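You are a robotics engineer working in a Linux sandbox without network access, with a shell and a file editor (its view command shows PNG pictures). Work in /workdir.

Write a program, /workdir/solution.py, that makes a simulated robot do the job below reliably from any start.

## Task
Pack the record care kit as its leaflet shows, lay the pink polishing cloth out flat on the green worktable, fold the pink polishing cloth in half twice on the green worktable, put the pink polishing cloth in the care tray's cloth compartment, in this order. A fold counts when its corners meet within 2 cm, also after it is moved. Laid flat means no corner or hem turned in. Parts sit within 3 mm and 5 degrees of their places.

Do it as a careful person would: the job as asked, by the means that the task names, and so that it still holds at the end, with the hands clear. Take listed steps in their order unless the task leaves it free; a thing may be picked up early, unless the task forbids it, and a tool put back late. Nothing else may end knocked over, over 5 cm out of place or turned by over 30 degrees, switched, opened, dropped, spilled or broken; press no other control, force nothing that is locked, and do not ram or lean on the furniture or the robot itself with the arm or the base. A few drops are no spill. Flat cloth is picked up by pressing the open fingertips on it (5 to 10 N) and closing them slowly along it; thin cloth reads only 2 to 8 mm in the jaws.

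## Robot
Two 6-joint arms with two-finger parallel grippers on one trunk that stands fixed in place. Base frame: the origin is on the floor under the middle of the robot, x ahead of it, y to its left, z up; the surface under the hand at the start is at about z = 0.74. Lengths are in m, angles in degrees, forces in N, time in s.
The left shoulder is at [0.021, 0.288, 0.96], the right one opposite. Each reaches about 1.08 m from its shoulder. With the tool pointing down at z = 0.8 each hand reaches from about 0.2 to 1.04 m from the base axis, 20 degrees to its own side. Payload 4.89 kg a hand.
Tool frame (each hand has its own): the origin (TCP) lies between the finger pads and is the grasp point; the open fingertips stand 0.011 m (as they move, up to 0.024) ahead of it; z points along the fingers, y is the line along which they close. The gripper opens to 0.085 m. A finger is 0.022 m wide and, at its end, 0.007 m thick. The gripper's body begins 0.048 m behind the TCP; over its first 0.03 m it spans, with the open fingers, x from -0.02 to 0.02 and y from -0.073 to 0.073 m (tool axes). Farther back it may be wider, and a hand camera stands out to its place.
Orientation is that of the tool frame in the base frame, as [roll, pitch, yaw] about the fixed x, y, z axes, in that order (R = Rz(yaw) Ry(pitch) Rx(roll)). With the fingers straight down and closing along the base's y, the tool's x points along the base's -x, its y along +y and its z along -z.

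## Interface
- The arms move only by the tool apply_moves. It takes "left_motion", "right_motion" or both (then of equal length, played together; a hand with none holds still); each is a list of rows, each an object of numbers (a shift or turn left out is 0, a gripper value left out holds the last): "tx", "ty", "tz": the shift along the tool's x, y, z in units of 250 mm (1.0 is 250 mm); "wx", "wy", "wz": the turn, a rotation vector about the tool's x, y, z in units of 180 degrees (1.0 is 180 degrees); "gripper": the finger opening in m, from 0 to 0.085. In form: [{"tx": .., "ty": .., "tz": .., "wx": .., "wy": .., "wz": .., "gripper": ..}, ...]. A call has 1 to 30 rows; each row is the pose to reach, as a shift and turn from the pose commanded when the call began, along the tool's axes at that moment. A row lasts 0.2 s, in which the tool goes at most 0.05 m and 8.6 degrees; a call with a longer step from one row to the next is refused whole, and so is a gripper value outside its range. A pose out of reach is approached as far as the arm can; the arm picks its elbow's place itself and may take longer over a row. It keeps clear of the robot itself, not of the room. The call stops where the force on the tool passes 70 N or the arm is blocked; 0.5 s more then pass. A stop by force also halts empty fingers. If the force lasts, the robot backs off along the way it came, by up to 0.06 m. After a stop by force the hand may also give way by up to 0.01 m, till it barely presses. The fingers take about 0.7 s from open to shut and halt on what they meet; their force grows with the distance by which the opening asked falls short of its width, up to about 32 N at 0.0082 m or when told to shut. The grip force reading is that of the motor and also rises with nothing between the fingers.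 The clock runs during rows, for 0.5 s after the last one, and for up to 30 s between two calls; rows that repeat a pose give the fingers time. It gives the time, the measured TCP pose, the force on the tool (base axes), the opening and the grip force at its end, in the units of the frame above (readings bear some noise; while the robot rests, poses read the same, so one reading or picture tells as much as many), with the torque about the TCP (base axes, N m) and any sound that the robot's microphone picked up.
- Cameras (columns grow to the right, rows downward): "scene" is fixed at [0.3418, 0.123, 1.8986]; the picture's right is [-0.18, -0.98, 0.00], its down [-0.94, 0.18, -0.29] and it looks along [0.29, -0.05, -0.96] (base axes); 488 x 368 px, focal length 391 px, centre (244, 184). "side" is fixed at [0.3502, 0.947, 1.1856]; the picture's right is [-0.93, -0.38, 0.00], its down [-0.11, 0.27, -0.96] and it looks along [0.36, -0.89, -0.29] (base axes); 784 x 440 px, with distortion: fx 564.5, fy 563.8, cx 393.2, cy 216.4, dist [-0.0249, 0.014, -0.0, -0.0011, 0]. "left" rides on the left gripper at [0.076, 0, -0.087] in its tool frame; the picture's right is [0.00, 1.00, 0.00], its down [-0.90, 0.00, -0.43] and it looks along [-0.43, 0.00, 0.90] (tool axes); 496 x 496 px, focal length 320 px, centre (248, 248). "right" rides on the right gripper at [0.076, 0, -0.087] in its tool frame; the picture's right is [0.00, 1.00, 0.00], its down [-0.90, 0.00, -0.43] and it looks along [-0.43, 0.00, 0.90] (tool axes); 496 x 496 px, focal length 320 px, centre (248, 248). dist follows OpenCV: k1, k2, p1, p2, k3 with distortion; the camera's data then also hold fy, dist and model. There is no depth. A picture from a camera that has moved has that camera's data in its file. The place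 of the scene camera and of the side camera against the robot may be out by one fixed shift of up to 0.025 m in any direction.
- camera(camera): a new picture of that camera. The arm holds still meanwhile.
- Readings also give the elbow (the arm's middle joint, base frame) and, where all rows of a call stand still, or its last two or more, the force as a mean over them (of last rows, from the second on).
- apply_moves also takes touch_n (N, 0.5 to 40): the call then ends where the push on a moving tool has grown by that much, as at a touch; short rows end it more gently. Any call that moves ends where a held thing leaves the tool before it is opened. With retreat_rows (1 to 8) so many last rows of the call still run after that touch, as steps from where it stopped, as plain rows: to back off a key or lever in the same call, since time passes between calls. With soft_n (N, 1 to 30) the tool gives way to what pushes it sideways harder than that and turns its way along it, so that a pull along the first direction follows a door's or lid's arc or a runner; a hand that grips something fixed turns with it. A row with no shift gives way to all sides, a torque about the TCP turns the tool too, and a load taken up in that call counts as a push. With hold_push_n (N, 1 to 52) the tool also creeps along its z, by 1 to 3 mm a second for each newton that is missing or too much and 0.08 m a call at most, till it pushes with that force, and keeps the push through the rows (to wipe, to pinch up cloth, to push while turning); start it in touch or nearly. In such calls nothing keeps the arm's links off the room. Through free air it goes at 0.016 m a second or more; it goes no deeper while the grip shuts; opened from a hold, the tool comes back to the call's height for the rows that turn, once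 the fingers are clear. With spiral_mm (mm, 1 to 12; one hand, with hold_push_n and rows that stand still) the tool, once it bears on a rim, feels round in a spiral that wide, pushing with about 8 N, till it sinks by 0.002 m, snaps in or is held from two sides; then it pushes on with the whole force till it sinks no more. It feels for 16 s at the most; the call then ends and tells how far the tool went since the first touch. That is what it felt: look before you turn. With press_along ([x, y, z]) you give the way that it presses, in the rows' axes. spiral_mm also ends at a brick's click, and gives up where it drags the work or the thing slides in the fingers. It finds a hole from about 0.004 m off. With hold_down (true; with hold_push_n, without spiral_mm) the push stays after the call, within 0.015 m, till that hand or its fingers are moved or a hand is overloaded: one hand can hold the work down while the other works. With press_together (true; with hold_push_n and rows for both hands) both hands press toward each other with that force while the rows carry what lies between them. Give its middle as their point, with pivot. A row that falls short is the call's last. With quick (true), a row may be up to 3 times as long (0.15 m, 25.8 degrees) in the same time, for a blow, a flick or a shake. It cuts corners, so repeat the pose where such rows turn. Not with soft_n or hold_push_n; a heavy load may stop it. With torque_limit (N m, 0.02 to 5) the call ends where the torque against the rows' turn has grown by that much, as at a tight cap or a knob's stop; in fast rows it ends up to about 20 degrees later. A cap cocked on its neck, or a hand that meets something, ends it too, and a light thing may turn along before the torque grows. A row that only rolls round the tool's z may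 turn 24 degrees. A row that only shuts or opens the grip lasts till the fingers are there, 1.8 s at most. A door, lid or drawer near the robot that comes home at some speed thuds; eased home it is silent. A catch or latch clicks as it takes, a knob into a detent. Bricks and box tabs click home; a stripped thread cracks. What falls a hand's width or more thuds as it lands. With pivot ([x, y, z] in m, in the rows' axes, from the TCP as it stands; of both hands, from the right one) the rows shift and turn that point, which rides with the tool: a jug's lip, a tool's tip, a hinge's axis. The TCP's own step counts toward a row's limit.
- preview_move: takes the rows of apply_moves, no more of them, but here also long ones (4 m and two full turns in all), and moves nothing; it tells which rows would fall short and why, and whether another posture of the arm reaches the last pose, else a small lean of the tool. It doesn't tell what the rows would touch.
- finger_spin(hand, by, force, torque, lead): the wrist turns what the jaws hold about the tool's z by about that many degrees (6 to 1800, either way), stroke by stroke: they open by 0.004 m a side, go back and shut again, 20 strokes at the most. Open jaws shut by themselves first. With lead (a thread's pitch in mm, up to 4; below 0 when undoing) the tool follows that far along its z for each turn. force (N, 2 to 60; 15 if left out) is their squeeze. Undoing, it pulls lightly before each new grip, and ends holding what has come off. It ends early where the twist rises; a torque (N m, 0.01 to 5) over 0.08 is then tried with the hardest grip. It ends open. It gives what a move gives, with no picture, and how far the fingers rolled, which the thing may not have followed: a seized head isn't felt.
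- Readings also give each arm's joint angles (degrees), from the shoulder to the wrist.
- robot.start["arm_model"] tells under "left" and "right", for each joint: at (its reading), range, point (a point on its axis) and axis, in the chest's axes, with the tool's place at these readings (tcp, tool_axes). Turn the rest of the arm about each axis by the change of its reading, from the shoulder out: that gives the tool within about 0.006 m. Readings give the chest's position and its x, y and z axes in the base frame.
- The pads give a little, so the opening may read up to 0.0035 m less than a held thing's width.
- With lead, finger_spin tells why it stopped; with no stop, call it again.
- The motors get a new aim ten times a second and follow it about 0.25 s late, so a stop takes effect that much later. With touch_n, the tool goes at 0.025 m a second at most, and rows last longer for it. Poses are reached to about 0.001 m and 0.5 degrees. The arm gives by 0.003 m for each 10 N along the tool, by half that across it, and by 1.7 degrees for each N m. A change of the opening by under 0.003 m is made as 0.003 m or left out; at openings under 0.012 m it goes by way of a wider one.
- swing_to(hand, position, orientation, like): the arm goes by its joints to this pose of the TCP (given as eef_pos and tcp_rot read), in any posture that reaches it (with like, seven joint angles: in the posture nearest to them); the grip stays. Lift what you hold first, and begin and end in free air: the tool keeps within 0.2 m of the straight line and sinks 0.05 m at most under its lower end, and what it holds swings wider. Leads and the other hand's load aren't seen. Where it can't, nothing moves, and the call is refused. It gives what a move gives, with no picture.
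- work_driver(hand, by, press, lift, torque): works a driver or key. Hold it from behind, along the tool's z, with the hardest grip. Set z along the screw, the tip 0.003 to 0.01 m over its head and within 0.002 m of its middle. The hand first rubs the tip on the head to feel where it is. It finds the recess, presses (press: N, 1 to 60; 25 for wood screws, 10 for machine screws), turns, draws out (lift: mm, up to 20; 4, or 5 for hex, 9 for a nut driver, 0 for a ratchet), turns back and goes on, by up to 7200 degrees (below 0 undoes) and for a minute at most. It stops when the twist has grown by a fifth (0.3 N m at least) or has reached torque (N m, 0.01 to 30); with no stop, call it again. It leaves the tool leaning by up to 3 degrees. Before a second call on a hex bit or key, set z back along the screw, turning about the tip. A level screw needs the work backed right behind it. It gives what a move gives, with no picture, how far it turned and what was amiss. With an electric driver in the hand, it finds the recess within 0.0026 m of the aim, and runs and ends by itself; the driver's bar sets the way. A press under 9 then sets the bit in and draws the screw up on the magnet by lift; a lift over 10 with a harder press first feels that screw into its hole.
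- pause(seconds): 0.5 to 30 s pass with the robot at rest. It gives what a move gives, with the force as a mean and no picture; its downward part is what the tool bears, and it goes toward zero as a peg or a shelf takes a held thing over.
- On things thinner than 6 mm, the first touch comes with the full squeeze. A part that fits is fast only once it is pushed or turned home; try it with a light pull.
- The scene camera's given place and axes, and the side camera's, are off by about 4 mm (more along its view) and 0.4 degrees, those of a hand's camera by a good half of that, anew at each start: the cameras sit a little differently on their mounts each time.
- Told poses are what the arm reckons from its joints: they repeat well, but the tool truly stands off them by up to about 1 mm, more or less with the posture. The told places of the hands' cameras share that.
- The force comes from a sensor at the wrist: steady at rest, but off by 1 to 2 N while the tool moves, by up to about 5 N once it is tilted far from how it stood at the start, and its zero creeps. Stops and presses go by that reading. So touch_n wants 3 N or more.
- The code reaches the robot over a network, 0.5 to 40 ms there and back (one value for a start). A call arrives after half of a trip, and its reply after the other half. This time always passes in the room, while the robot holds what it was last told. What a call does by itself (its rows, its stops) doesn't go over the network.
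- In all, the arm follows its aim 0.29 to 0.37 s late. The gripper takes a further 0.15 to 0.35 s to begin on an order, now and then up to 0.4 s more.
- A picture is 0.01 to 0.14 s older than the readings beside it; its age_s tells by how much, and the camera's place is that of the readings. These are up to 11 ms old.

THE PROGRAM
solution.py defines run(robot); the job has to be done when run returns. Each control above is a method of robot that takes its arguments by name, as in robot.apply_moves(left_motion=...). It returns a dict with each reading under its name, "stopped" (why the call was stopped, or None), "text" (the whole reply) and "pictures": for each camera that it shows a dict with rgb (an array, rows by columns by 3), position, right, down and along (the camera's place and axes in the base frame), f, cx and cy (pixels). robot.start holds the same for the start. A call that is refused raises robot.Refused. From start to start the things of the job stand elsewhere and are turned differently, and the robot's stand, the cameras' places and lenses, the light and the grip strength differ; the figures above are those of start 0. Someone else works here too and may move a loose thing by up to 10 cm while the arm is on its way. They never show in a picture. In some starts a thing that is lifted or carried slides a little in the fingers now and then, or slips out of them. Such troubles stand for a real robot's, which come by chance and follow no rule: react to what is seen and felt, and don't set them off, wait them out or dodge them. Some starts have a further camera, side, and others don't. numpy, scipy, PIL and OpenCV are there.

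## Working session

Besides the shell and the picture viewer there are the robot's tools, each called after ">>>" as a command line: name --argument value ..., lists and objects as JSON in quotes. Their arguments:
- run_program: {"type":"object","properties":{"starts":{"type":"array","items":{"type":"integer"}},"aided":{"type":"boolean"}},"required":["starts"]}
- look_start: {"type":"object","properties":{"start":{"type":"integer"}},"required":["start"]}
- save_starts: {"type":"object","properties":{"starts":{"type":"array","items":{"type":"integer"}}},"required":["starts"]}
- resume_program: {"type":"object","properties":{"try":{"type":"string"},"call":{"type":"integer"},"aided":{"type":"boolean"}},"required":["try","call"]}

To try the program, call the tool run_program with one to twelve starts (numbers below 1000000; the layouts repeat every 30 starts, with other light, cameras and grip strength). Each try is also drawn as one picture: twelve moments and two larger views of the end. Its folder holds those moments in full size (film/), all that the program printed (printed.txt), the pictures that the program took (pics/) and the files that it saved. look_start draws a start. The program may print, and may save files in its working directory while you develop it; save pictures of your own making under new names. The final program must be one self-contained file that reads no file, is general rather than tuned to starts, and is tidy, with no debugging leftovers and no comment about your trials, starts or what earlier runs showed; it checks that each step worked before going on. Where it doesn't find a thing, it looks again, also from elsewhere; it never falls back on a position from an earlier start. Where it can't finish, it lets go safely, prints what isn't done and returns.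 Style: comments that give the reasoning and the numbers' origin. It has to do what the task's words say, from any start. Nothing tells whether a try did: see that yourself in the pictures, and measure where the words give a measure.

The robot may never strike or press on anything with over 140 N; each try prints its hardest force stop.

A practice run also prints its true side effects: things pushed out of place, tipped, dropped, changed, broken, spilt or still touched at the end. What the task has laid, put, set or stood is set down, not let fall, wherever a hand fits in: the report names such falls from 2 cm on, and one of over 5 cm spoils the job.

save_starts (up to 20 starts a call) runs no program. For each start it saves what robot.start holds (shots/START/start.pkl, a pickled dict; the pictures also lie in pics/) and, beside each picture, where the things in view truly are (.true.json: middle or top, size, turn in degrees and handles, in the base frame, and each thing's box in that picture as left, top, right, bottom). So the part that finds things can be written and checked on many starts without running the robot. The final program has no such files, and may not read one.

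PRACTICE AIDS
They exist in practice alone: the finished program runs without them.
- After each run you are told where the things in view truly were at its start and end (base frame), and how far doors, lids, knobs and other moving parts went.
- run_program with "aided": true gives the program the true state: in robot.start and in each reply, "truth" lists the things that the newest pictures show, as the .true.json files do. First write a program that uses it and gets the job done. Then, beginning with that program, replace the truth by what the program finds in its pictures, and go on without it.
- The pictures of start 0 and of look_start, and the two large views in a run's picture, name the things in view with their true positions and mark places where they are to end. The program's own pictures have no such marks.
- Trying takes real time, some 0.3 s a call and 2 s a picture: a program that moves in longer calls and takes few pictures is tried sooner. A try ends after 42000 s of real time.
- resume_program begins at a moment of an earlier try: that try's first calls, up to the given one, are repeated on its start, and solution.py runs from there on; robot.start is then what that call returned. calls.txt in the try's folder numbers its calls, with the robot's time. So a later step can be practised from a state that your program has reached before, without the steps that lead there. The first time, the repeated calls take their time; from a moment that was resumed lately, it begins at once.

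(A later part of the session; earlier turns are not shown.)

```bash
cd /workdir; cat src/55_pack.py; cat dev/cv.py; for s in 1035 1036 1039 1045; do echo == $s; cat runs/085_start$s/printed.txt | tail -20; done
```

```text
# ------------------------------------------------------------------------------------------------
# Packing
# ------------------------------------------------------------------------------------------------

SQUEEZE = 0.008                     # asking for this much under a part's width gives the full grip
RELEASE = 0.006                     # the jaws open by this much to let go between close neighbours
MOST_LEAN = 56.0                    # leaning further, the gripper's body would meet the table

# frame: the TCP's pose in the part's frame; aside: how far off centre the open jaws come down.
Grasp = collections.namedtuple("Grasp", "frame width aside merit")


def backed_off(frame, distance):
    return shifted(frame, -distance * frame[:3, 2])


def lean_of(rotation):
    """How far a tool's fingers point away from straight down."""
    return angle_between(rotation[:3, 2], -UP)


def standing_grasps(part):
    """From straight above, at the part's own grip.

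    Higher up or off the middle only where room is short, and leaning only too near the robot's body.
    """
    sides = [(yaw, part.grip_width, 0.0) for yaw in range(0, 360, 15 if part.round else 180)]
    if not part.round:
        sides += [(yaw, width, shift) for yaw in (0, 180) for width, shift in
                  ((part.grip_width, part.size[0] / 4), (part.grip_width, -part.size[0] / 4))]
        sides += [(yaw, part.size[0], 0.0) for yaw in (90, 270) if part.size[0] < 0.07]
    for (yaw, width, shift), (rise, lean) in itertools.product(sides, ((0, 0), (0.005, 0), (0.003, 16), (0.003, -16))):
        tips = pose([shift, 0, part.grip_height + rise], spin(UP, yaw) @ DOWN @ spin([0, 1, 0], lean))
        yield Grasp(backed_off(tips, fingertip(width)), width, 0.0,
                    -0.003 * ((rise > 0) + (shift != 0) + (width != part.grip_width)) - 0.02 * (lean != 0))


def tumbled_grasps(part, frame):
    """For a part that lies on its side or its top.

    Best is a hand that leans toward the part's top: a quarter turn about the closing line then stands
    the part up. Where there is no room for that, any grasp serves to move it to a free place.
    """
    axis, ground = frame[:3, 2], apply(frame, part.edge)[:, 2].min()
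    if not part.round:
        lines = [line for line in frame[:3, :3].T if abs(line[2]) < 0.6]
    elif axis[2] < -0.7:
        lines = [frame[:3, :3] @ [*toward(yaw), 0] for yaw in range(0, 180, 30)]
    else:
        lines = [unit(np.cross(UP, axis))]
    rolls = part.round and axis[2] >= -0.7
    for line, side, lean, share in itertools.product(lines, (1, -1), (54, 45, 20, 0, -20, -45),
                                                     (0.42, 0.22, 0.62, 0.88) if rolls else (0.5,)):
        along = spin(line, lean) @ unit(line * line[2] - UP)
        hand = pose(apply(frame, UP * share * part.height),
                    np.column_stack([np.cross(side * line, along), side * line, along]))
        rise = ground + 0.002 - apply(hand, hand_points(0.03)[:60, :] * [1, 0, 1])[:, 2].min()
        hand = backed_off(hand, max(rise, 0.0) / -along[2])
        skin = apply(inverse(hand) @ frame, part.skin)
        between = skin[(abs(skin[:, 0]) < 0.012) & (skin[:, 2] < 0.020)]
        if len(between) and np.ptp(between[:, 1]) < 0.075:
            grasp = inverse(frame) @ hand
            tilt = angle_between(next_attitude(frame[:3, :3], grasp)[:, 2], UP)
            merit = 1e-4 * (angle_between(axis, UP) - tilt) + 0.002 * hand[2, 0] - 0.004 * abs(share - 0.42)
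            for aside in (0.0, 0.004, -0.004) if rolls else (0.0,):     # a cylinder rolls into the jaws
                yield Grasp(grasp, np.ptp(between[:, 1]), aside, merit - abs(aside))


def next_attitude(rotation, grasp):
    """The most upright way in which a part that is held like that can be set down squarely."""
    options = []
    for face in np.vstack([np.eye(3), -np.eye(3)]):
        if abs(face[2]) < 0.5:      # on its side: the one that is most nearly up, the jaws staying level
            face = unit(face - grasp[:3, 1] * (face @ grasp[:3, 1]) + 1e-6 * UP)
        attitude = swing(rotation @ face, UP) @ rotation
        lean = lean_of(attitude @ grasp[:3, :3])
        options.append((lean > MOST_LEAN, round(-face[2]), lean, attitude))
    return min(options, key=lambda option: option[:3])[3]


class Packer:
    """Puts the parts in their pockets with the right hand."""

    def __init__(self, bench):
        self.bench, self.arms = bench, bench.arms
        self.part = None            # the part in the jaws,
        self.held = None            # its pose in the tool's frame,
        self.width = 0.0            # and its width between the pads
        self.missed = []            # tool poses in which a part could not be taken; others go before these

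    def pack_all(self):
        bench, tries = self.bench, collections.Counter()
        while len(bench.packed) < len(KIT) or not self.all_seated():
            part = next(part for part in KIT if part not in bench.packed)
            tries[part] += 1
            if tries[part] > 12:
                raise GiveUp(f"the {part.name} could not be packed")
            self.pack(part, tries[part])

    def all_seated(self):
        """A last look at the whole kit; what isn't seated counts as loose again."""
        bench = self.bench
        middle = apply(bench.tray, [FOAM_BAY[0], 0, 0])
        doubted = list(bench.packed)
        for offset in ([0.02, 0], [-0.03, 0.07], [0.07, -0.07]):
            view = bench.view_from("right", overlook(middle[:2] + offset, 0.27))
            bench.track_tray([view])
            doubted = [part for part in doubted if not bench.is_seated(part, [view])]
            if not doubted:
                return True
        for part in doubted:
            self.unpack(part)
        return False

    def unpack(self, part):
        self.bench.packed.remove(part)
        self.bench.loose[part] = self.bench.tray @ part.pocket

    def pack(self, part, attempt):
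        """One go at a part. If anything is amiss it ends with the hand empty and up, for a new look."""
        if part not in self.bench.loose:
            self.bench.hunt(part)
        view = self.look_over(part, attempt)
        if view is None or not self.pick(part, view):
            return
        if not self.insert() and self.holding():
            self.set_down()
        if self.part is not None:       # it has slipped out, and is searched for in the next go
            self.let_go(self.width + RELEASE)

    def look_over(self, part, attempt):
        """A view of the part from above and a little aside, from a new side in each attempt.

        None if the part has gone, or if it sits in its pocket after all.
        """
        bench = self.bench
        place = part.middle(bench.loose.pop(part))[:2]
        aside = 0.05 * toward(bearing(bench.tray[:2, 3] - place) + 100 * (attempt - 1))
        view = bench.view_from("right", overlook(place + aside, 0.29))
        bench.track_tray([view])
        if dist(place, apply(bench.tray, part.pocket[:3, 3])[:2]) < 0.01 and bench.is_seated(part, [view]):
            bench.packed.append(part)
            return None
        bench.loose.update(search_parts([part], [view], bench.tray, bench.places(), hints=[place]))
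        bench.recheck([view])
        return view if part in bench.loose else None

    # Choosing the grasp

    def seats(self, part, grasp, width):
        """Tool poses that have the part in its pocket and room to let go, best first, each with its merit."""
        bench, options = self.bench, []
        points = hand_points(round(width + RELEASE, 3))
        middle = apply(bench.tray, [FOAM_BAY[0], 0, 0])
        for yaw in range(0, 360, 15 if part.round else 180):
            frame = bench.tray @ part.pocket @ pose(np.zeros(3), spin(UP, yaw)) @ grasp
            if self.arms.wrist_allows("right", frame) and lean_of(frame) < 20:
                room = bench.clearance(apply(frame, points), part)
                merit = (min(room, 0.002)
                         - 0.004 * dist(apply(frame, CAMERA_IN_TOOL[:3, 3])[:2], middle[:2])   # a view of the tray
                         - 3e-6 * abs(self.arms.split("right", frame)[1])
                         - 0.002 * (not part.round and bool(part.marks) and yaw == 180))       # labels all one way
                if room > -0.0005:
                    options.append((merit, frame))
        return sorted(options, key=lambda option: -option[0])

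    def in_reach(self, hand, stretch=1.0):
        """Whether the arm gets to this tool pose from above."""
        return self.arms.wrist_allows("right", hand) and all(
            self.arms.stretch("right", frame) < stretch
            for frame in (hand, backed_off(hand, 0.05), at_height(backed_off(hand, 0.05), SAFE_Z)))

    def choose_grasp(self, part, frame):
        """The best grasp that has room and is within reach, and the opening to come down with."""
        bench, options = self.bench, []
        standing = angle_between(frame[:3, 2], UP) < 50
        ground = apply(frame, part.edge)[:, 2].min()
        for grasp in standing_grasps(part) if standing else tumbled_grasps(part, frame):
            hand = frame @ grasp.frame @ pose([0, grasp.aside, 0])
            if not self.in_reach(hand):
                continue
            misses = sum(dist(hand[:3, 3], other[:3, 3]) < 0.008 and abs(hand[:3, 1] @ other[:3, 1]) > 0.95
                         and hand[:3, 2] @ other[:3, 2] > 0.97 for other in self.missed)
            merit = grasp.merit - 4e-6 * abs(self.arms.split("right", hand)[1]) - 0.008 * misses
            if standing and not part.round:
                merit += max([seat[0] for seat in self.seats(part, grasp.frame, grasp.width)], default=-0.01)
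            openings = []
            for play in (0.016, 0.011, 0.006):
                opening = round(min(grasp.width + play, WIDE_OPEN), 3)
                points = apply(hand, hand_points(opening))
                # The way in counts too: the fingertips pass all points behind their last place.
                points = np.vstack([points] + [points[:240] - back * hand[:3, 2] for back in (0.015, 0.03)])
                room = bench.clearance(points, part)
                if points[:, 2].min() > ground + 0.0005 and room > -0.001:
                    openings.append((merit + min(room, play / 2) - 0.01 * (room < 0.001), opening))
            if openings:
                options.append((*max(openings), hand, grasp))
        for _, opening, hand, grasp in sorted(options, key=lambda option: -option[0]):
            if self.arms.can_reach(right=[at_height(hand, SAFE_Z), backed_off(hand, 0.04), hand]):
                return grasp, opening
        raise GiveUp(f"there is no room to take the {part.name}")

    # The moves

    def holding(self):
        """The pads give by up to 3.5 mm; empty, the jaws close by the whole squeeze."""
        left = "left the tool" in (self.arms.reply["stopped"] or "")
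        return not left and self.arms.gap("right") > self.width - 0.0055

    def let_go(self, opening):
        """Open and draw straight back, then up."""
        self.arms.set_grip(right=min(opening, WIDE_OPEN))
        self.part = None
        here = self.arms.aim["right"]
        back = backed_off(here, 0.04)
        self.arms.move(right=[backed_off(here, 0.015), back, at_height(back, max(SAFE_Z, back[2, 3] + 0.02))],
                       settle=1)

    def pick(self, part, far_view):
        """Take the part. False if the hand is still empty."""
        bench, arms = self.bench, self.arms
        for _ in range(3):
            frame = bench.loose[part]
            grasp, opening = self.choose_grasp(part, frame)
            # The last look is from just over the part, so that it can hardly have been moved since.
            proud = -apply(inverse(grasp.frame), part.edge)[:, 2].min() + fingertip(opening)
            hover = backed_off(frame @ grasp.frame, proud + 0.014)
            here = arms.aim["right"]
            level = max(SAFE_Z, hover[2, 3])
            arms.travel(grip={"right": opening},
                        right=[at_height(here, max(level, here[2, 3])), at_height(hover, level), hover])
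            found = self.confirm(part, frame, far_view, bench.look("right"))
            if found is None:
                return False
            if dist(found[:3, 3], frame[:3, 3]) < 0.012 and turn_between(found, frame) < 12:
                break
        else:
            return False
        hand = found @ grasp.frame @ pose([0, grasp.aside, 0])
        arms.move(right=backed_off(hand, proud + 0.005))
        arrived = arms.move(right=hand, step=0.01, options={"touch_n": 5})
        # A tumbled part's height is less sure, and it is only to be set down anew, so a shorter grasp does.
        if arrived or dist(arms.pose("right")[:3, 3], hand[:3, 3]) < (0.003 if found[2, 2] > 0.9 else 0.008):
            self.width = grasp.width
            arms.set_grip(right=self.width - SQUEEZE)
            if self.holding() and arms.gap("right") < self.width + 0.004:
                # The jaws centre the part between them; along the pads it stays where it was.
                miss = apply(inverse(arms.pose("right")), hand[:3, 3]) * [1, 0, 1]
                self.part, self.held = part, pose(miss) @ inverse(grasp.frame)
                del bench.loose[part]
                return True
        self.missed.append(hand)
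        self.let_go(opening)
        return False

    def confirm(self, part, frame, far_view, view):
        """The part's pose from both views; None if the near one doesn't show it there any more."""
        bench = self.bench
        _, alone = fit_at(part, part.middle(frame), [view], bench.tray)
        _, found = fit_part(part, [frame, alone], [far_view, view], grounds_at(frame[:3, 3], bench.tray))
        score, score_alone = (likeness(part, fit, [view])[0] for fit in (found, alone))
        if score < max(DOUBTFUL, score_alone - 0.4):
            bench.loose[part] = alone
            return None
        if part.round:
            found[:3, :3] = swing(frame[:3, 2], found[:3, 2]) @ frame[:3, :3]
        bench.loose[part] = found
        return found

    def carry(self, goal):
        """Take the part to over its goal, as low as it safely goes, as one does with what could drop."""
        arms, start = self.arms, self.arms.aim["right"]
        points = np.vstack([hand_points(round(self.width, 3))[::3], apply(self.held, self.part.edge[::2])])
        line = [start] + arms.line("right", start, goal, arms.rows_needed("right", start, goal, 0.035, 7.5))
        for foot in np.arange(TRAY_TOP + 0.02, 0.92, 0.005):
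            way = [shifted(frame, UP * (foot - apply(frame, points)[:, 2].min())) for frame in line]
            if (way[0][2, 3] > start[2, 3] - 0.02
                    and self.bench.clearance(np.vstack([apply(frame, points) for frame in way])) > 0.012):
                break
        first = at_height(start, min(way[0][2, 3], start[2, 3] + 0.01))
        return arms.move(right=[first, *way], settle=1) and self.holding()

    def look_at_held(self, view):
        """Bring the part's pose in the jaws up to date: it may have slid along the pads or turned on them."""
        part, hand = self.part, self.arms.pose("right")
        kept = refine(part, hand @ self.held, [view], (0, 1), (4, 3, 2))
        shifts = square_of_shifts(0.016, 0.002)[:, [0, 2, 1]] @ hand[:3, :3].T
        turned = [hand @ pose(np.zeros(3), spin([0, 1, 0], angle)) @ self.held for angle in range(-24, 25, 6)]
        fits = [refine(part, frame, [view], reaches=(4, 3, 2)) for _, frame in slide(part, turned, [view], shifts)[:3]]
        slid = max(fits, key=lambda frame: likeness(part, frame, [view])[0])
        if likeness(part, slid, [view])[0] > likeness(part, kept, [view])[0] + 0.25:
            self.held = inverse(hand) @ slid
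        elif dist(kept[:3, 3], (hand @ self.held)[:3, 3]) < 0.002:
            self.held = inverse(hand) @ kept

    def insert(self):
        """Put the held part in its pocket and let go. False if it is still held, or lost on the way."""
        bench, arms, part = self.bench, self.arms, self.part
        for _ in range(4):
            seats = self.seats(part, inverse(self.held), self.width)
            if not seats or not self.carry(seats[0][1]):
                return False
            home = inverse(bench.tray) @ seats[0][1] @ self.held
            view = bench.look("right")
            self.look_at_held(view)
            if not bench.track_tray([view], [(part, arms.pose("right") @ self.held)]):
                return False
            goal = bench.tray @ home @ inverse(self.held)
            if dist(goal[:2, 3], arms.aim["right"][:2, 3]) < 0.006 and turn_between(goal, arms.aim["right"]) < 5:
                break
        else:
            return False

        def standing_proud():
            return arms.pose("right")[2, 3] - goal[2, 3]

        way = [at_height(goal, arms.aim["right"][2, 3]), shifted(goal, UP * (POCKET_DEPTH + 0.004))]
        if not (arms.move(right=way, step=0.02) and self.holding()):
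            return False
        arms.move(right=shifted(goal, -UP * 0.0005), step=0.0025, options={"touch_n": 4})
        # A part that has entered only needs pushing on; feeling round would drag the light tray about.
        if 0.0015 < standing_proud() < POCKET_DEPTH - 0.0015 and self.holding():
            arms.move(right=at_height(arms.aim["right"], goal[2, 3] - 0.0005), step=0.002, options={"touch_n": 7})
        if standing_proud() > 0.003 and self.holding():
            arms.play({"right": [arms.aim["right"]] * 3}, hold_push_n=8, spiral_mm=4)
        if standing_proud() > 0.003 and self.holding():
            arms.move(right=shifted(arms.aim["right"], UP * 0.025), step=0.015)
            return False
        self.let_go(self.width + RELEASE)
        view = bench.look("right")
        bench.packed.append(part)
        bench.track_tray([view])
        if not bench.is_seated(part, [view]):
            self.unpack(part)
        return True

    def free_spots(self):
        """Flat, bare places for the held part, as (x, y, ground): near ones with room all round first."""
        here, part = self.arms.aim["right"][:2, 3], self.part
        plan, spots = Plan(here - 0.35, here + 0.35, 0.005), []
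        reach = np.hypot(part.radius, part.height / 4)
        for name, ground in (("table", TABLE_Z), ("board", BOARD_Z)):
            bare = np.any([seen & (odds > 0.5) for odds, seen in
                           (plan.straighten(view, view.odds(name), ground) for view in self.bench.wide_views)], 0)
            room = ndimage.distance_transform_edt(np.pad(bare, 1))[1:-1:3, 1:-1:3] * plan.cell - reach
            spots += [(dist(place, here) - 4 * min(free, 0.04), np.array([*place, ground]))
                      for place, free in zip(plan.points[::3, ::3][room > 0.008], room[room > 0.008])]
        return [spot for _, spot in sorted(spots, key=lambda spot: spot[0])]

    def can_be_stood_up(self, part, frame):
        """Whether a hand that leans toward the top of this lying part has reach and room."""
        top = unit(frame[:2, 2])
        hand = tool(part.middle(frame) + 0.005 * UP, bearing(top), MOST_LEAN * top)
        return self.in_reach(hand, 0.95) and self.bench.clearance(apply(hand, hand_points(0.05))) > 0.005

    def set_down(self):
        """Set the held part on a free place, as upright as the grasp allows, to be taken afresh."""
        bench, arms, part = self.bench, self.arms, self.part
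        attitude = next_attitude((arms.aim["right"] @ self.held)[:3, :3], inverse(self.held))
        lying, yaws = abs(attitude[2, 2]) < 0.7, [0, 45, -45, 90, -90, 135, -135, 180]
        if lying:       # a hand that leans toward the robot would meet its trunk, so the top should point away
            yaws.sort(key=lambda yaw: abs(wrap(bearing(attitude[:, 2]) + yaw)))
        opening = min(self.width + 0.015, WIDE_OPEN)
        points = np.vstack([hand_points(round(opening, 3)), apply(self.held, part.edge)])
        for picky, spot, yaw in itertools.product((lying, False), self.free_spots()[:600:3], yaws):
            frame = resting(part, spot, spin(UP, yaw) @ attitude, spot[2])
            goal = frame @ inverse(self.held)
            if (self.in_reach(goal) and (not picky or self.can_be_stood_up(part, frame))
                    and bench.clearance(apply(goal, points)) > 0.02
                    and arms.can_reach(right=[shifted(arms.aim["right"], UP * 0.05), shifted(goal, UP * 0.05), goal])):
                break
        else:
            raise GiveUp(f"there is no free place to set down the {part.name}")
        if self.carry(goal):
            arms.move(right=shifted(goal, UP * 0.016), step=0.02)
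            arms.move(right=shifted(goal, -UP * 0.012), step=0.003, options={"touch_n": 3.5})
            self.let_go(opening)
            bench.loose[part] = frame


"""cv.py cols RUN [first last] : top views of the cloth in a clean run, with measures"""
import sys, os, json; from lib import *
from PIL import Image
def pics(run):
    out = []
    for f in sorted(glob.glob(f'/workdir/runs/{run}/pics/*.json')):
        n, cam = os.path.basename(f)[:-5].split('_'); 
        if cam in HANDS and int(n): out.append((int(n), cam, f))
    return sorted(out)
def view(f, gains=None):
    p = json.load(open(f)); p['rgb'] = np.array(Image.open(f[:-5] + '.png').convert('RGB'))
    return View(p, opening=0.085) if gains is None else View(p, np.eye(4), 0.085, gains)
def cloths(run, first=0, last=9999):
    G = {}
    for n, cam, f in pics(run):
        if cam not in G: V = view(f); G[cam] = white_balance(V.smooth[V.clear > 0])
        if 'left' not in G or not first <= n <= last: continue
        z = json.load(open(f))['position'][2]
        if z < 1.0: continue
        V = view(f, G[cam]); o = Outline.find(V)
        if o is not None: yield n, cam, V, o
def top(V, c, S, N, z0=.743):
    u = (np.arange(N) - N / 2) * S / N; P = np.dstack([c[0] - u[:, None] + 0 * u, c[1] - u[None] + 0 * u[:, None], np.full((N, N), z0)])
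    px = V.project(P).astype('f4'); o = cv2.remap(V.rgb.astype('f4'), px[..., 0], px[..., 1], cv2.INTER_CUBIC)
    return (255 * np.clip((o / 255. - .12) * 1.45, 0, 1)).astype('u1')
if __name__ == '__main__':
    ims, lab = [], []; N = int(os.environ.get('N', 195)); S = float(os.environ.get('SPAN', .38))
    for a in sys.argv[2:]:
        run, *r = a.split(':'); run = run.replace('_', '_start'); sel = None
        if r and '-' not in r[0]: sel = [int(x) for x in r[0].split(',')]; r = ['%d-%d' % (min(sel), max(sel))]
        for n, cam, V, o in cloths(run, *([int(x) for x in r[0].split('-')] if r else [])):
            if sel and n not in sel: continue
            q = o.quad(); sq = [c for c in o.corners() if 60 < c.angle < 110]
            print(run[-4:], n, cam[0], 'share %.3f' % (o.area / CLOTH_SIDE ** 2), 'spans', (1000 * o.spans()).round(), 'sides', (1000 * o.sides()).round(), 'diag %.0f' % (1000 * np.ptp(dist(q[:2], q[2:]))), 'sq', ''.join('01'[any(dist(c.tip, p) < .008 for c in sq)] for p in q), 'FLAT' * bool(lies_flat(o)), 'flat' * bool(lies_flat(o, .935)), '' if o.real.all() else 'cut')
            ims.append(top(V, o.middle, S, N)); lab.append(f'{run[-2:]} {n} {o.area / CLOTH_SIDE ** 2:.2f}')
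    sheet(ims, int(sys.argv[1]), labels=lab)
== 1035
Stopped, because there is no room to take the stylus scale. Not done: packing the kit; laying the cloth flat, folding it and stowing it.
== 1036
Stopped, because the cloth could not be laid flat. Not done: laying the cloth flat, folding it and stowing it.
== 1039
Stopped, because the cloth could not be laid flat. Not done: laying the cloth flat, folding it and stowing it.
== 1045
The kit is packed, and the cloth lies folded twice in its compartment.
```

```bash
cd /workdir/dev; sed -i "s/bool(lies_flat(o))/bool(lies_flat(o, .955, False))/; s/bool(lies_flat(o, .935))/bool(lies_flat(o, .935, True))/" cv.py; (time python cv.py 9 085_1036:100-999) 2>&1 | tail -90; cp /tmp/m.png /tmp/m36.png; python cv.py 9 085_1039:100-999 | tail -90; cp /tmp/m.png /tmp/m39.png
```

```text
1036 239 l share 0.060 spans [75. 99.] sides [ 75. 102.  30.  60.] diag 13 sq 0000   cut
1036 241 l share 0.208 spans [140. 145.] sides [111. 114. 115. 101.] diag 5 sq 0000   cut
1036 244 l share 0.297 spans [152. 217.] sides [ 62. 180. 114. 199.] diag 48 sq 0000   cut
1036 246 l share 0.284 spans [146. 223.] sides [179.  44. 211. 109.] diag 9 sq 0010   
1036 259 r share 0.650 spans [192. 261.] sides [157. 243. 186. 250.] diag 25 sq 1111   
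1036 273 r share 0.709 spans [205. 266.] sides [159. 247. 200. 250.] diag 29 sq 0101   cut
1036 276 r share 0.706 spans [205. 266.] sides [159. 246. 200. 249.] diag 29 sq 1101   
1036 296 r share 0.937 spans [253. 275.] sides [245. 257. 216. 251.] diag 32 sq 1101   
1036 309 r share 0.970 spans [259. 272.] sides [252. 253. 227. 254.] diag 28 sq 1101   
1036 322 r share 0.969 spans [261. 273.] sides [251. 256. 223. 247.] diag 33 sq 0101   cut
1036 324 r share 0.971 spans [257. 272.] sides [251. 254. 224. 255.] diag 26 sq 1101   
1036 336 r share 0.972 spans [257. 272.] sides [252. 258. 223. 254.] diag 27 sq 1101   
1036 356 r share 0.933 spans [253. 271.] sides [247. 258. 219. 249.] diag 28 sq 1100   
1036 369 r share 0.972 spans [257. 271.] sides [250. 254. 228. 253.] diag 26 sq 1101   
1036 382 r share 0.972 spans [259. 271.] sides [251. 256. 225. 248.] diag 28 sq 0101   cut
1036 384 r share 0.973 spans [255. 271.] sides [251. 258. 223. 254.] diag 24 sq 1101   
1036 396 r share 0.974 spans [258. 272.] sides [250. 254. 228. 255.] diag 26 sq 1101   
1036 416 r share 0.912 spans [255. 267.] sides [251. 249. 218. 256.] diag 23 sq 1111   
1036 418 r share 0.909 spans [254. 267.] sides [249. 248. 218. 253.] diag 24 sq 1111   
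1036 420 r share 0.911 spans [255. 267.] sides [251. 249. 218. 255.] diag 25 sq 1111   
1036 432 r share 0.969 spans [257. 265.] sides [250. 234. 257. 255.] diag 17 sq 1101   
1036 446 r share 0.971 spans [254. 265.] sides [252. 255. 233. 254.] diag 16 sq 0101   cut
1036 448 r share 0.973 spans [255. 265.] sides [252. 255. 234. 255.] diag 15 sq 1101   
1036 460 r share 0.972 spans [255. 264.] sides [252. 254. 234. 256.] diag 15 sq 1101   
1036 480 r share 0.923 spans [258. 261.] sides [237. 239. 247. 250.] diag 24 sq 1100   
1036 493 r share 0.976 spans [258. 263.] sides [249. 236. 255. 255.] diag 18 sq 1101   
1036 505 r share 0.977 spans [258. 266.] sides [251. 255. 233. 249.] diag 21 sq 0101   cut
1036 507 r share 0.980 spans [259. 262.] sides [251. 237. 250. 256.] diag 17 sq 1101  flat 
1036 520 r share 0.978 spans [258. 264.] sides [251. 237. 250. 255.] diag 18 sq 1101  flat 
1036 539 r share 0.943 spans [254. 264.] sides [251. 248. 224. 255.] diag 18 sq 1101   
1036 541 r share 0.942 spans [253. 265.] sides [250. 248. 224. 255.] diag 18 sq 1101   
1036 553 r share 0.972 spans [258. 265.] sides [249. 247. 236. 257.] diag 18 sq 1101   
1036 565 r share 0.973 spans [255. 265.] sides [250. 251. 233. 257.] diag 15 sq 0101   cut
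1036 567 r share 0.973 spans [255. 266.] sides [250. 249. 234. 256.] diag 16 sq 1101   
1036 585 r share 0.929 spans [256. 257.] sides [242. 237. 245. 248.] diag 18 sq 1100   
1036 598 r share 0.971 spans [259. 262.] sides [247. 235. 253. 255.] diag 17 sq 1101   
1036 611 r share 0.975 spans [260. 264.] sides [250. 238. 248. 249.] diag 21 sq 0101   cut
1036 613 r share 0.976 spans [260. 261.] sides [250. 238. 248. 255.] diag 17 sq 1101  flat 
1036 626 r share 0.977 spans [259. 262.] sides [249. 235. 253. 255.] diag 16 sq 1101   
1036 645 r share 0.926 spans [253. 267.] sides [251. 252. 216. 255.] diag 22 sq 1101   
1036 655 r share 0.978 spans [259. 262.] sides [251. 239. 249. 255.] diag 17 sq 1101  flat 
1036 667 r share 0.975 spans [258. 262.] sides [251. 238. 248. 251.] diag 19 sq 0101   cut
1036 669 r share 0.976 spans [258. 260.] sides [252. 238. 249. 256.] diag 16 sq 1101  flat 
1036 682 r share 0.976 spans [259. 263.] sides [251. 238. 250. 255.] diag 19 sq 1101   
1036 701 r share 0.926 spans [255. 256.] sides [244. 240. 244. 246.] diag 17 sq 1100   
1036 713 r share 0.975 spans [260. 263.] sides [247. 240. 251. 255.] diag 19 sq 1101   
1036 725 r share 0.977 spans [259. 264.] sides [252. 241. 249. 250.] diag 20 sq 0101   cut
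1036 727 r share 0.977 spans [259. 261.] sides [251. 239. 249. 254.] diag 17 sq 1101  flat 
1036 740 r share 0.979 spans [259. 263.] sides [250. 239. 252. 255.] diag 18 sq 1101   

real	0m2.697s
user	0m2.520s
sys	0m0.238s
1039 213 l share 0.113 spans [ 82. 112.] sides [104.  35. 109.  79.] diag 7 sq 0000   cut
1039 215 l share 0.299 spans [209. 211.] sides [216. 196. 145.  69.] diag 54 sq 1110   
1039 217 l share 0.311 spans [206. 214.] sides [215. 195. 147.  76.] diag 56 sq 1110   
1039 219 l share 0.312 spans [207. 216.] sides [216. 195. 149.  77.] diag 57 sq 1110   
1039 233 r share 0.748 spans [239. 276.] sides [251. 146. 256. 237.] diag 38 sq 1010   cut
1039 236 l share 0.740 spans [239. 275.] sides [253. 145. 253. 238.] diag 41 sq 1110   
1039 257 r share 0.701 spans [220. 260.] sides [192. 197. 249. 222.] diag 16 sq 1001   
1039 271 r share 0.457 spans [245. 307.] sides [ 28. 313. 206. 187.] diag 118 sq 0000   cut
1039 274 r share 0.456 spans [256. 320.] sides [ 17. 326. 205. 197.] diag 123 sq 0010   
1039 294 r share 0.842 spans [247. 266.] sides [194. 254. 240. 237.] diag 30 sq 1111   
1039 304 l share 0.921 spans [258. 268.] sides [202. 253. 253. 240.] diag 31 sq 0111   
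1039 314 l share 0.982 spans [258. 270.] sides [248. 251. 254. 219.] diag 24 sq 0101   cut
1039 316 l share 0.978 spans [257. 270.] sides [248. 251. 252. 218.] diag 25 sq 0111   
1039 328 r share 0.993 spans [263. 268.] sides [247. 252. 254. 223.] diag 25 sq 0110   cut
1039 330 r share 0.988 spans [261. 268.] sides [246. 252. 253. 223.] diag 24 sq 0111   
1039 343 r share 0.990 spans [263. 270.] sides [225. 254. 252. 239.] diag 30 sq 0111   cut
1039 346 l share 0.982 spans [256. 275.] sides [204. 253. 251. 260.] diag 28 sq 0111   
1039 366 r share 0.961 spans [270. 278.] sides [226. 257. 250. 243.] diag 43 sq 1001   
1039 377 r share 1.004 spans [264. 277.] sides [259. 257. 251. 225.] diag 32 sq 0111   
1039 387 r share 1.004 spans [269. 274.] sides [239. 259. 254. 241.] diag 33 sq 0111   
1039 398 r share 1.007 spans [265. 277.] sides [259. 259. 251. 225.] diag 32 sq 0111   
1039 411 r share 1.005 spans [268. 275.] sides [236. 258. 251. 243.] diag 35 sq 0111   cut
1039 413 r share 1.005 spans [268. 276.] sides [255. 259. 251. 225.] diag 35 sq 0111   
1039 432 r share 0.947 spans [263. 265.] sides [246. 239. 241. 227.] diag 32 sq 0111   
1039 442 r share 0.998 spans [266. 274.] sides [257. 255. 244. 225.] diag 35 sq 0111   
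1039 454 r share 1.001 spans [266. 272.] sides [236. 256. 250. 243.] diag 32 sq 0111   
1039 464 r share 1.004 spans [263. 274.] sides [258. 255. 251. 224.] diag 30 sq 0111   
1039 484 r share 0.970 spans [269. 276.] sides [254. 252. 242. 226.] diag 41 sq 0011   
1039 495 r share 0.995 spans [268. 276.] sides [260. 257. 243. 226.] diag 36 sq 0111   
1039 506 r share 0.999 spans [262. 285.] sides [223. 260. 243. 260.] diag 37 sq 0101   
1039 516 r share 1.001 spans [269. 276.] sides [260. 259. 243. 227.] diag 36 sq 0111   
1039 529 r share 0.997 spans [268. 274.] sides [237. 257. 251. 242.] diag 34 sq 0111   cut
1039 531 r share 1.002 spans [269. 274.] sides [238. 258. 251. 241.] diag 35 sq 0111   
1039 550 r share 0.963 spans [268. 271.] sides [238. 247. 241. 241.] diag 39 sq 0011   
1039 560 r share 0.992 spans [267. 277.] sides [260. 254. 243. 225.] diag 37 sq 0111   
1039 571 r share 0.992 spans [265. 287.] sides [222. 252. 239. 260.] diag 45 sq 0101   
1039 581 r share 0.995 spans [270. 279.] sides [259. 252. 241. 225.] diag 43 sq 0101   
1039 592 r share 0.995 spans [271. 274.] sides [242. 258. 247. 238.] diag 38 sq 0111   cut
1039 594 r share 0.997 spans [269. 274.] sides [239. 256. 247. 240.] diag 37 sq 0111   
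1039 614 r share 0.974 spans [270. 275.] sides [252. 254. 241. 226.] diag 41 sq 0111   
1039 625 r share 0.998 spans [269. 278.] sides [260. 254. 242. 225.] diag 40 sq 0111   
1039 635 r share 0.994 spans [265. 287.] sides [222. 251. 242. 259.] diag 45 sq 0101   
1039 645 r share 0.999 spans [270. 279.] sides [259. 253. 242. 225.] diag 42 sq 0101   
1039 657 r share 1.002 spans [268. 275.] sides [237. 259. 250. 243.] diag 35 sq 0111   cut
1039 659 r share 1.004 spans [267. 277.] sides [257. 258. 250. 222.] diag 36 sq 0111   
1039 678 r share 0.969 spans [268. 275.] sides [254. 251. 243. 225.] diag 40 sq 0011   
1039 689 r share 0.992 spans [269. 277.] sides [258. 253. 242. 225.] diag 41 sq 0111   
1039 699 r share 0.994 spans [274. 279.] sides [255. 252. 240. 227.] diag 47 sq 0101   
```

```bash
cd /workdir; cat src/66_fold.py; cat src/68_stow.py; ls runs/085_start1035/pics | tail -30; tail -32 runs/085_start1035/calls.txt | cut -c1-200
```

```text
# ------------------------------------------------------------------------------------------------
# Folding the cloth
# ------------------------------------------------------------------------------------------------

FOLD_OPENINGS = (0.046, 0.054, 0.040)   # narrower jaws raise no pleat, much wider ones a flat-topped one
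TWO_LAYERS = 0.0027                     # a pleat of one layer reads some 2 mm in the jaws, one of two 3 to 5 mm
STRIP_HEADING = 15                      # nearer to straight ahead, the two wrists would meet
HALF_HANG = 0.113                       # how far half the cloth hangs below the fingertips, less the pleat
LEAD = 30                               # the hands' lean into the way they go as they lay a fold down
SPLAY = 8                               # the right hand's lean away from the left one, for the wrists' room
ARCH_OPENING = 0.075                    # the arch is some 60 mm wide at its foot
ARCH_TILT = 4.5                         # the jaws' tilt; it leaves 3 mm more to the half that will lie underneath
ARCH_FLANK = 0.050                      # what those jaws gather of each half, with what has risen before
ARCH_CREST = ARCH_FLANK - 0.018         # the right fingertips, 18 mm below the crest, stand so much higher


def lies_folded(cloth, length, tolerance):
    """Whether the outline is that of a neat fold, half the cloth's side wide and that long.

    A fold's bulge and the blur add some 5 mm to each span; layers that miss each other add their offset.
    """
    excess = cloth.spans() - [CLOTH_SIDE / 2, length]
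    return (excess.min() > -0.015 and excess.max() < tolerance and cloth.sides().min() > CLOTH_SIDE / 2 - 0.018
            and cloth.area > 0.9 * length * CLOTH_SIDE / 2)


def hem_ends(view, near, out):
    """The two ends of the strip's side that faces that way, seen from a hand just over it; or None."""
    pixels = np.argwhere(ndimage.binary_opening(pink_in(view)))[:, ::-1]
    points = view.on_plane(pixels, TABLE_Z + 0.003)[:, :2] - near
    points = points[dist(points, 0) < 0.17]
    along, outward = points @ left_of(out), points @ out
    # The side's middle rises with the arch, so its place is taken where it still lies on the table.
    bands = [outward[abs(along - at) < 0.008] for at in (-0.055, 0.055)]
    if not all(map(len, bands)):
        return None
    side = near + out * np.mean([band.max() for band in bands])
    return np.array([side + left_of(out) * along[np.argmax(outward + sign * along)] for sign in (-1, 1)])


class Folder(Flattener):
    """Folds the flat cloth twice.

    Each time it is lifted by the line of the fold to be. Its halves then hang alike, so their corners meet
    without being aimed at. They flare by some 25 mm, which the hands' lead and a drag over the table take
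    out of the half that comes to lie underneath.
    """

    def fold_once(self, cloth):
        """Double the cloth from the middles of its side hems, into a strip that points at the robot."""
        outs = {hand: cloth.axis(side) for hand, side in SIDES.items()}
        heading = bearing(outs["left"])
        points = {hand: cloth.edge(out) - 0.010 * out for hand, out in outs.items()}
        pinches = {hand: self.pinches(hand, heading, [(points[hand], opening) for opening in FOLD_OPENINGS])
                   for hand in HANDS}
        if not all(pinches.values()):
            self.fetch(cloth)
        elif self.take(**pinches):
            self.lay_strip(heading)
        self.let_go(*HANDS)

    def lay_strip(self, heading, drag=0.075):
        """Lift the held middle line, turn it from that heading to the strip's, and lay it down."""
        tips, way = np.array([self.tip(hand)[:2] for hand in HANDS]), toward(STRIP_HEADING - 90)
        middle, end = tips.mean(0), self.spot + 0.05 * way
        start, tracks = end - (HALF_HANG + drag) * way, {hand: [] for hand in HANDS}
        for (hand, side), share in itertools.product(SIDES.items(), np.linspace(0, 1, 6)):
            turn = share * (STRIP_HEADING - heading)
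            point = middle + share * (start - middle) + side[1] * dist(*tips) / 2 * toward(heading + turn)
            tracks[hand].append(self.reaching(hand, level(point, TABLE_Z + HALF_HANG + 0.022),
                                              self.yaw(hand) + turn, self.lean(hand) + share * LEAD * way))
        self.place = end - 0.06 * way
        if self.arms.move(step=0.03, settle=2, **tracks):
            self.drape(HANDS, way, trailing(HALF_HANG, drag), LEAD)

    def fold_twice(self, cloth):
        """Double the strip, whose fold lies on the right and whose two hems lie on the left.

        Nothing ties those hems together, and a pinch there often misses the lower one. So the right hand
        pinches the fold and tips it up, which arches both layers, and the left jaws clamp that arch.
        """
        out = cloth.axis(LEFT)
        fold, hems = cloth.edge(-out) + 0.010 * out, cloth.edge(out) - 0.004 * out
        foot, apart = self.raise_arch(fold, hems, out), dist(fold, hems) - 0.002
        if foot is not None and self.clamp_arch(foot, out, apart):
            self.lay_arch(out, apart)
        self.let_go(*HANDS)

    def pinch_both_layers(self, pinch):
        """Pinch the strip with the right hand. A pleat of the upper layer alone is drawn flat again."""
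        if not self.set_down(right=pinch):
            return False
        self.close(["right"], firmly=True)
        if self.arms.gap("right") > TWO_LAYERS:
            return True
        self.arms.move(right=shifted(self.arms.aim["right"], -0.008 * UP), options={"sprung": True})
        self.unpinch(["right"], pinch.opening)
        self.lift(["right"], 0.03)
        return False

    def raise_arch(self, fold, hems, out):
        """Pinch the strip at the fold and tip it up; returns where the hems' middle has gone, or None."""
        roll = (4 - SPLAY) * out
        right = self.pinches("right", bearing(out), [(fold - 0.003 * index * out, opening)
                                                     for index, opening in enumerate(FOLD_OPENINGS)], roll)
        left = self.pinches("left", bearing(out) - 180, [(hems + 0.012 * out, WIDE_OPEN)])
        if not (left and right and self.approach(left=left[0], right=right[0])):
            return None
        # The strip may have been moved since it was seen.
        before = hem_ends(self.bench.look("left"), hems, out)
        if before is None or dist(before.mean(0), hems) > 0.016 or not any(map(self.pinch_both_layers, right)):
            return None
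        tipped = with_tip(level(fold, TABLE_Z + 0.034), self.yaw("right"), roll - 18 * out)
        if not (self.holds("right") and self.arms.move(step=0.008, turn=5, settle=1, right=tipped)):
            return None
        # An arch that reaches the hems draws their ends together by some 30 mm.
        after = hem_ends(self.bench.look("left"), hems, out)
        if after is None or dist(*before) - dist(*after) < 0.008:
            return None
        return hems + after.mean(0) - before.mean(0)

    def clamp_arch(self, foot, out, apart):
        """Shut the left jaws on the arch's flanks, while the right hand rises with its crest.

        The fingertips stay 8 mm over the table. Pressing on it, they would drag the upper layer alone.
        """
        arms = self.arms
        left = self.pinches("left", bearing(out) - 180, [(foot, ARCH_OPENING)], -ARCH_TILT * left_of(out))
        if not (left and arms.move(left=shifted(left[0].frame, 0.07 * UP), grip={"left": ARCH_OPENING})
                and arms.move(left=shifted(left[0].frame, 0.008 * UP), step=0.02, settle=1)):
            return False
        crest = with_tip(level(foot - apart * out, TABLE_Z + 0.014 + ARCH_CREST), self.yaw("right"),
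                         -(SPLAY + 10) * out)
        gaps = np.linspace(arms.gap("left"), 0, 7)
        tracks = {"left": [shifted(arms.aim["left"], (fingertip(gap) - fingertip(gaps[0])) * UP)
                           for gap in np.pad(np.maximum(gaps, 0.006), (1, 2), "edge")],
                  "right": [arms.aim["right"]] * 2 + arms.line("right", arms.aim["right"], crest, 6) + [crest] * 2}
        if not arms.play(tracks, {"left": [None, *closing(gaps), None, None, None]}, sprung=True):
            arms.move(right=crest, grip={"left": 0.0}, settle=3)
        arms.set_grip(left=0.0)
        return self.holds(*HANDS) and arms.gap("left") > TWO_LAYERS

    def lay_arch(self, out, apart, drag=0.07):
        """Lift the clamped strip clear of the table, and lay it down with the new fold toward the robot."""
        arms, way, hang = self.arms, left_of(out), CLOTH_SIDE / 2 - ARCH_FLANK
        yaws, lead = {hand: self.yaw(hand) for hand in HANDS}, LEAD + 3

        def right_at(point, crest_lean, lean):
            crest = ARCH_CREST * spin(level(left_of(way)), crest_lean) @ UP
            return self.reaching("right", point - level(apart * out) + crest, yaws["right"], lean * way - SPLAY * out)

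        def carry(marks, lean, step):
            points = [level(point, TABLE_Z + height) for point, height in marks]
            return arms.move(left=[self.reaching("left", point, yaws["left"], lean * way) for point in points],
                             right=[right_at(point, lean, lean) for point in points], step=step, settle=1)

        end = self.spot + (0.075 - ARCH_CREST) * way + apart / 2 * out
        start = end - (hang + drag) * way
        marks = [(start + run * way, height) for height, run in trailing(hang, drag, 0.008)[::2]] + [(end, 0.008)]
        if not (carry([(self.tip("left"), hang + 0.015)], 0, 0.025) and carry([(start, hang + 0.02)], lead, 0.03)
                and carry(marks, lead, 0.03)):
            return
        self.place = end - 0.06 * out
        # The left hand leaves sideways. The right one then leads the crest over and down, lest it fall back.
        arms.set_grip(left=0.022)
        arms.move(step=0.02, left=[shifted(arms.aim["left"], level(run * out, rise))
                                   for run, rise in ((0.035, 0.004), (0.07, 0.04))])
        arms.move(step=0.015, right=[right_at(level(end + run * way, TABLE_Z + 0.006), angle, lead)
                                     for angle, run in ((60, 0.002), (90, 0.006))])

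    def fold(self, cloth, slack):
        """Fold the flat cloth twice; returns its outline, or None if a fold isn't neat."""
        for step, length, z, tolerance in ((self.fold_once, CLOTH_SIDE, 0.002, 0.014),
                                           (self.fold_twice, CLOTH_SIDE / 2, 0.004, 0.015)):
            before = cloth.area
            for _ in range(3):
                step(cloth)
                cloth = self.see((0.34, 0.42, 0.48), TABLE_Z + z)
                if cloth.area < 0.95 * before:      # else the hands missed it, and it lies as it did
                    break
            if not lies_folded(cloth, length, tolerance + slack):
                return None
        return cloth


# ------------------------------------------------------------------------------------------------
# Stowing the cloth
# ------------------------------------------------------------------------------------------------

CORNER_PINCHES = ((0.008, 0.040), (0.012, 0.048))   # depth and opening: the outer finger stands 12 mm off the tip
STOW_REACH = 0.075                      # from the folded cloth's middle to the pinch: half a diagonal less the bite
TRAIL = 0.103                           # a cloth that is led round by its corner turns this far behind the pinch
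# The last stretch of the way, and its angle to the way across the rim. The cloth lies square at 45 degrees; the
# rim does the rest of that turn, as it holds back the side that is longer in crossing it.
LAST_STRETCH, LAST_ANGLE = 0.04, 32
# The fingertips' greatest height, by their distance from the tray and by the way that they still have to go.
OVER_THE_RIM = ((0.0, TRAY_TOP + 0.029), (0.03, TRAY_TOP + 0.022), (0.09, TABLE_Z + 0.03))
DESCENT = ((0.0, POCKET_FLOOR + 0.006), (0.028, TRAY_TOP), (0.073, TRAY_TOP + 0.022), (0.14, TRAY_TOP + 0.029))
FOLD_TRIES = 8


class Stower(Folder):
    """Draws the folded cloth into the tray by its closed corner.

    There all four layers are joined. Pinched anywhere else, the top layer may be drawn off the others.
    """

    @property
    def bay(self):
        return apply(self.bench.tray, [CLOTH_BAY[0], 0, 0])[:2]

    def find_tray(self):
        self.bench.track_tray([self.view_of(self.bench.tray[:2, 3], 0.36)])

    def way_in(self):
        """Points on the table that the cloth is drawn past, and the way along which it then crosses the rim."""
        to_foam = unit(self.bench.tray[:2, 3] - self.bay)
        if to_foam @ LEFT < 0:
            return [self.bay - 0.17 * to_foam - 0.04 * left_of(to_foam)], to_foam
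        # The compartment is at the tray's other end, so the cloth goes along behind the tray, clear of its corner.
        way = left_of(to_foam)
        return [self.bay - 0.21 * way + ahead * to_foam for ahead in (0.45, 0.06)], way

    def course(self, middle, nose):
        """The fingertips' places and their turns, to lead in a cloth whose closed corner points that way.

        The cloth follows a smooth curve with the corner ahead of it, after a first turn on the spot, so that
        it is never pushed. The second fold, which wraps all layers, is the side that ends across the way.
        """
        points, way = self.way_in()
        start, end = middle + (STOW_REACH - TRAIL) * nose, self.bay + STOW_REACH * unit(way + left_of(way))
        polygon = ([start] + [point for point in points if dist(point, self.bay) < dist(start, self.bay) - 0.02]
                   + [end - back * toward(bearing(way) + LAST_ANGLE) for back in (TRAIL + LAST_STRETCH, TRAIL)])
        curve = BSpline(np.pad(np.linspace(0, 1, len(polygon) - 1), 2, "edge"), polygon, 2)
        shares = np.pad(np.linspace(0, 1, 6 * len(polygon)), (5, 0), "edge")
        turns = np.unwrap([wrap(bearing(tangent) - bearing(nose)) for tangent in curve(shares, 1)], period=360)
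        turns[:6] = np.linspace(0, turns[0], 6)
        places = curve(shares) + TRAIL * toward(bearing(nose) + turns).T
        gone = np.pad(np.cumsum(dist(places[1:], places[:-1])), (1, 0))
        off_tray = outside(TRAY_SIZE, apply(inverse(self.bench.tray), np.insert(places, 2, 0, axis=1)))
        heights = np.min([np.interp(off_tray, *zip(*OVER_THE_RIM)), np.interp(gone[-1] - gone, *zip(*DESCENT)),
                          TABLE_Z + 0.015 + gone], axis=0)
        return np.column_stack([places, heights]), turns

    def plan_stowing(self, tip, nose, end, turn):
        """A hand that can take the cloth at this tip and end there with that turn, its pinches and its yaw."""
        for hand in ("right", "left"):
            for yaw in self.yaws_for(hand, tip, bearing(nose) + 90, end[:2], turn):
                # The hand leans so that one finger stands on the table and the other on the four layers.
                pinches = self.pinches(hand, yaw, [(tip - depth * nose, opening) for depth, opening in CORNER_PINCHES],
                                       5 * nose)
                if pinches and self.is_clear(hand, with_tip(end, yaw + turn), 0.022):
                    return hand, pinches, yaw
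        raise GiveUp("no hand gets from the folded cloth to its compartment")

    def stow(self, cloth, nose):
        """Draw the cloth over the rim by the corner that points about that way; returns how that then points.

        Its loose corners stay on the ground, one on the other; hanging free they would part.
        """
        nose = unit(cloth.axis(nose - left_of(nose)) + cloth.axis(nose + left_of(nose)))
        tip = max(cloth.quad(), key=lambda point: point @ nose)
        points, turns = self.course(cloth.middle, nose)
        hand, pinches, yaw = self.plan_stowing(tip, nose, points[-1], turns[-1])
        if self.take(firmly=True, drift=-nose, **{hand: pinches}):
            path = [self.reaching(hand, point, yaw + turn) for point, turn in zip(points, turns)]
            arrived = self.arms.move(step=0.02, settle=1, **{hand: path[1:]})
            nose = toward(bearing(nose) + self.yaw(hand) - yaw)
            if arrived:
                # The hand moves on as it opens, so that the rear finger doesn't push the upper layer back.
                self.arms.play({hand: [shifted(self.arms.aim[hand], level(run * nose)) for run in (0, 0.003, 0.006)]},
                               {hand: [0.016, 0.022, None]})
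                self.place = self.bay
        self.let_go(hand)
        return nose

    def put_away(self, cloth, slack):
        """Stow the folded cloth, and tell whether it then lies in its compartment, still folded."""
        nose = unit(-AHEAD - LEFT)      # the first fold was laid on the right, the second toward the robot
        for _ in range(3):
            self.find_tray()
            nose = self.stow(cloth, nose)
            cloth = self.see((0.30, 0.40), POCKET_FLOOR + 0.004)
            if self.ground_at(cloth.middle) > TABLE_Z:
                break
            cloth = self.see((0.34, 0.42), TABLE_Z + 0.004)
            if not lies_folded(cloth, CLOTH_SIDE / 2, 0.015 + slack):
                return False
        self.find_tray()
        points = apply(inverse(self.bench.tray), np.insert(cloth.points, 2, 0, axis=1)) - [CLOTH_BAY[0], 0, 0]
        # Corners that lean on a wall stand nearer to the camera, and seem to reach farther out than they do.
        excess = cloth.spans() - CLOTH_SIDE / 2
        return outside(CLOTH_BAY[1], points).max() < 0.020 and excess.min() > -0.020 and excess.max() < 0.018 + slack

    def finish(self):
        """Lay flat, fold and stow; whatever goes amiss on the way, the cloth is laid flat again."""
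        self.survey()
        for attempt in range(FOLD_TRIES):
            # Handling stretches the cloth and leaves creases in it, so later tries are allowed a little more.
            slack = 0.0005 * attempt
            cloth = self.fold(self.lay_flat(attempt > 0), slack)
            if cloth and self.put_away(cloth, slack):
                return
        raise GiveUp("the cloth does not lie neatly folded in its compartment")


035_right.json
035_right.png
037_right.json
037_right.png
040_right.json
040_right.png
047_right.json
047_right.png
053_right.json
053_right.png
055_right.json
055_right.png
059_right.json
059_right.png
065_right.json
065_right.png
072_right.json
072_right.png
074_right.json
074_right.png
078_right.json
078_right.png
087_right.json
087_right.png
090_right.json
090_right.png
092_right.json
092_right.png
095_right.json
095_right.png
48 62.5 s apply_moves
49 62.6 s camera
50 63.6 s apply_moves
51 64.6 s apply_moves
52 66.6 s apply_moves
53 70.7 s apply_moves
54 70.7 s camera
55 72.0 s apply_moves
56 74.0 s apply_moves
57 75.2 s apply_moves
58 76.5 s apply_moves
59 78.1 s apply_moves
60 78.1 s camera
61 80.2 s apply_moves
62 80.2 s camera
63 80.5 s preview_move
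64 82.6 s apply_moves
65 82.6 s camera
66 83.7 s apply_moves
67 84.8 s apply_moves
68 86.9 s apply_moves
69 92.1 s apply_moves
70 93.1 s apply_moves
71 94.5 s apply_moves
72 96.4 s apply_moves
73 96.4 s camera
74 98.0 s apply_moves
75 98.0 s camera
76 99.5 s apply_moves
77 99.5 s camera
78 103.4 s apply_moves
79 103.4 s camera
```

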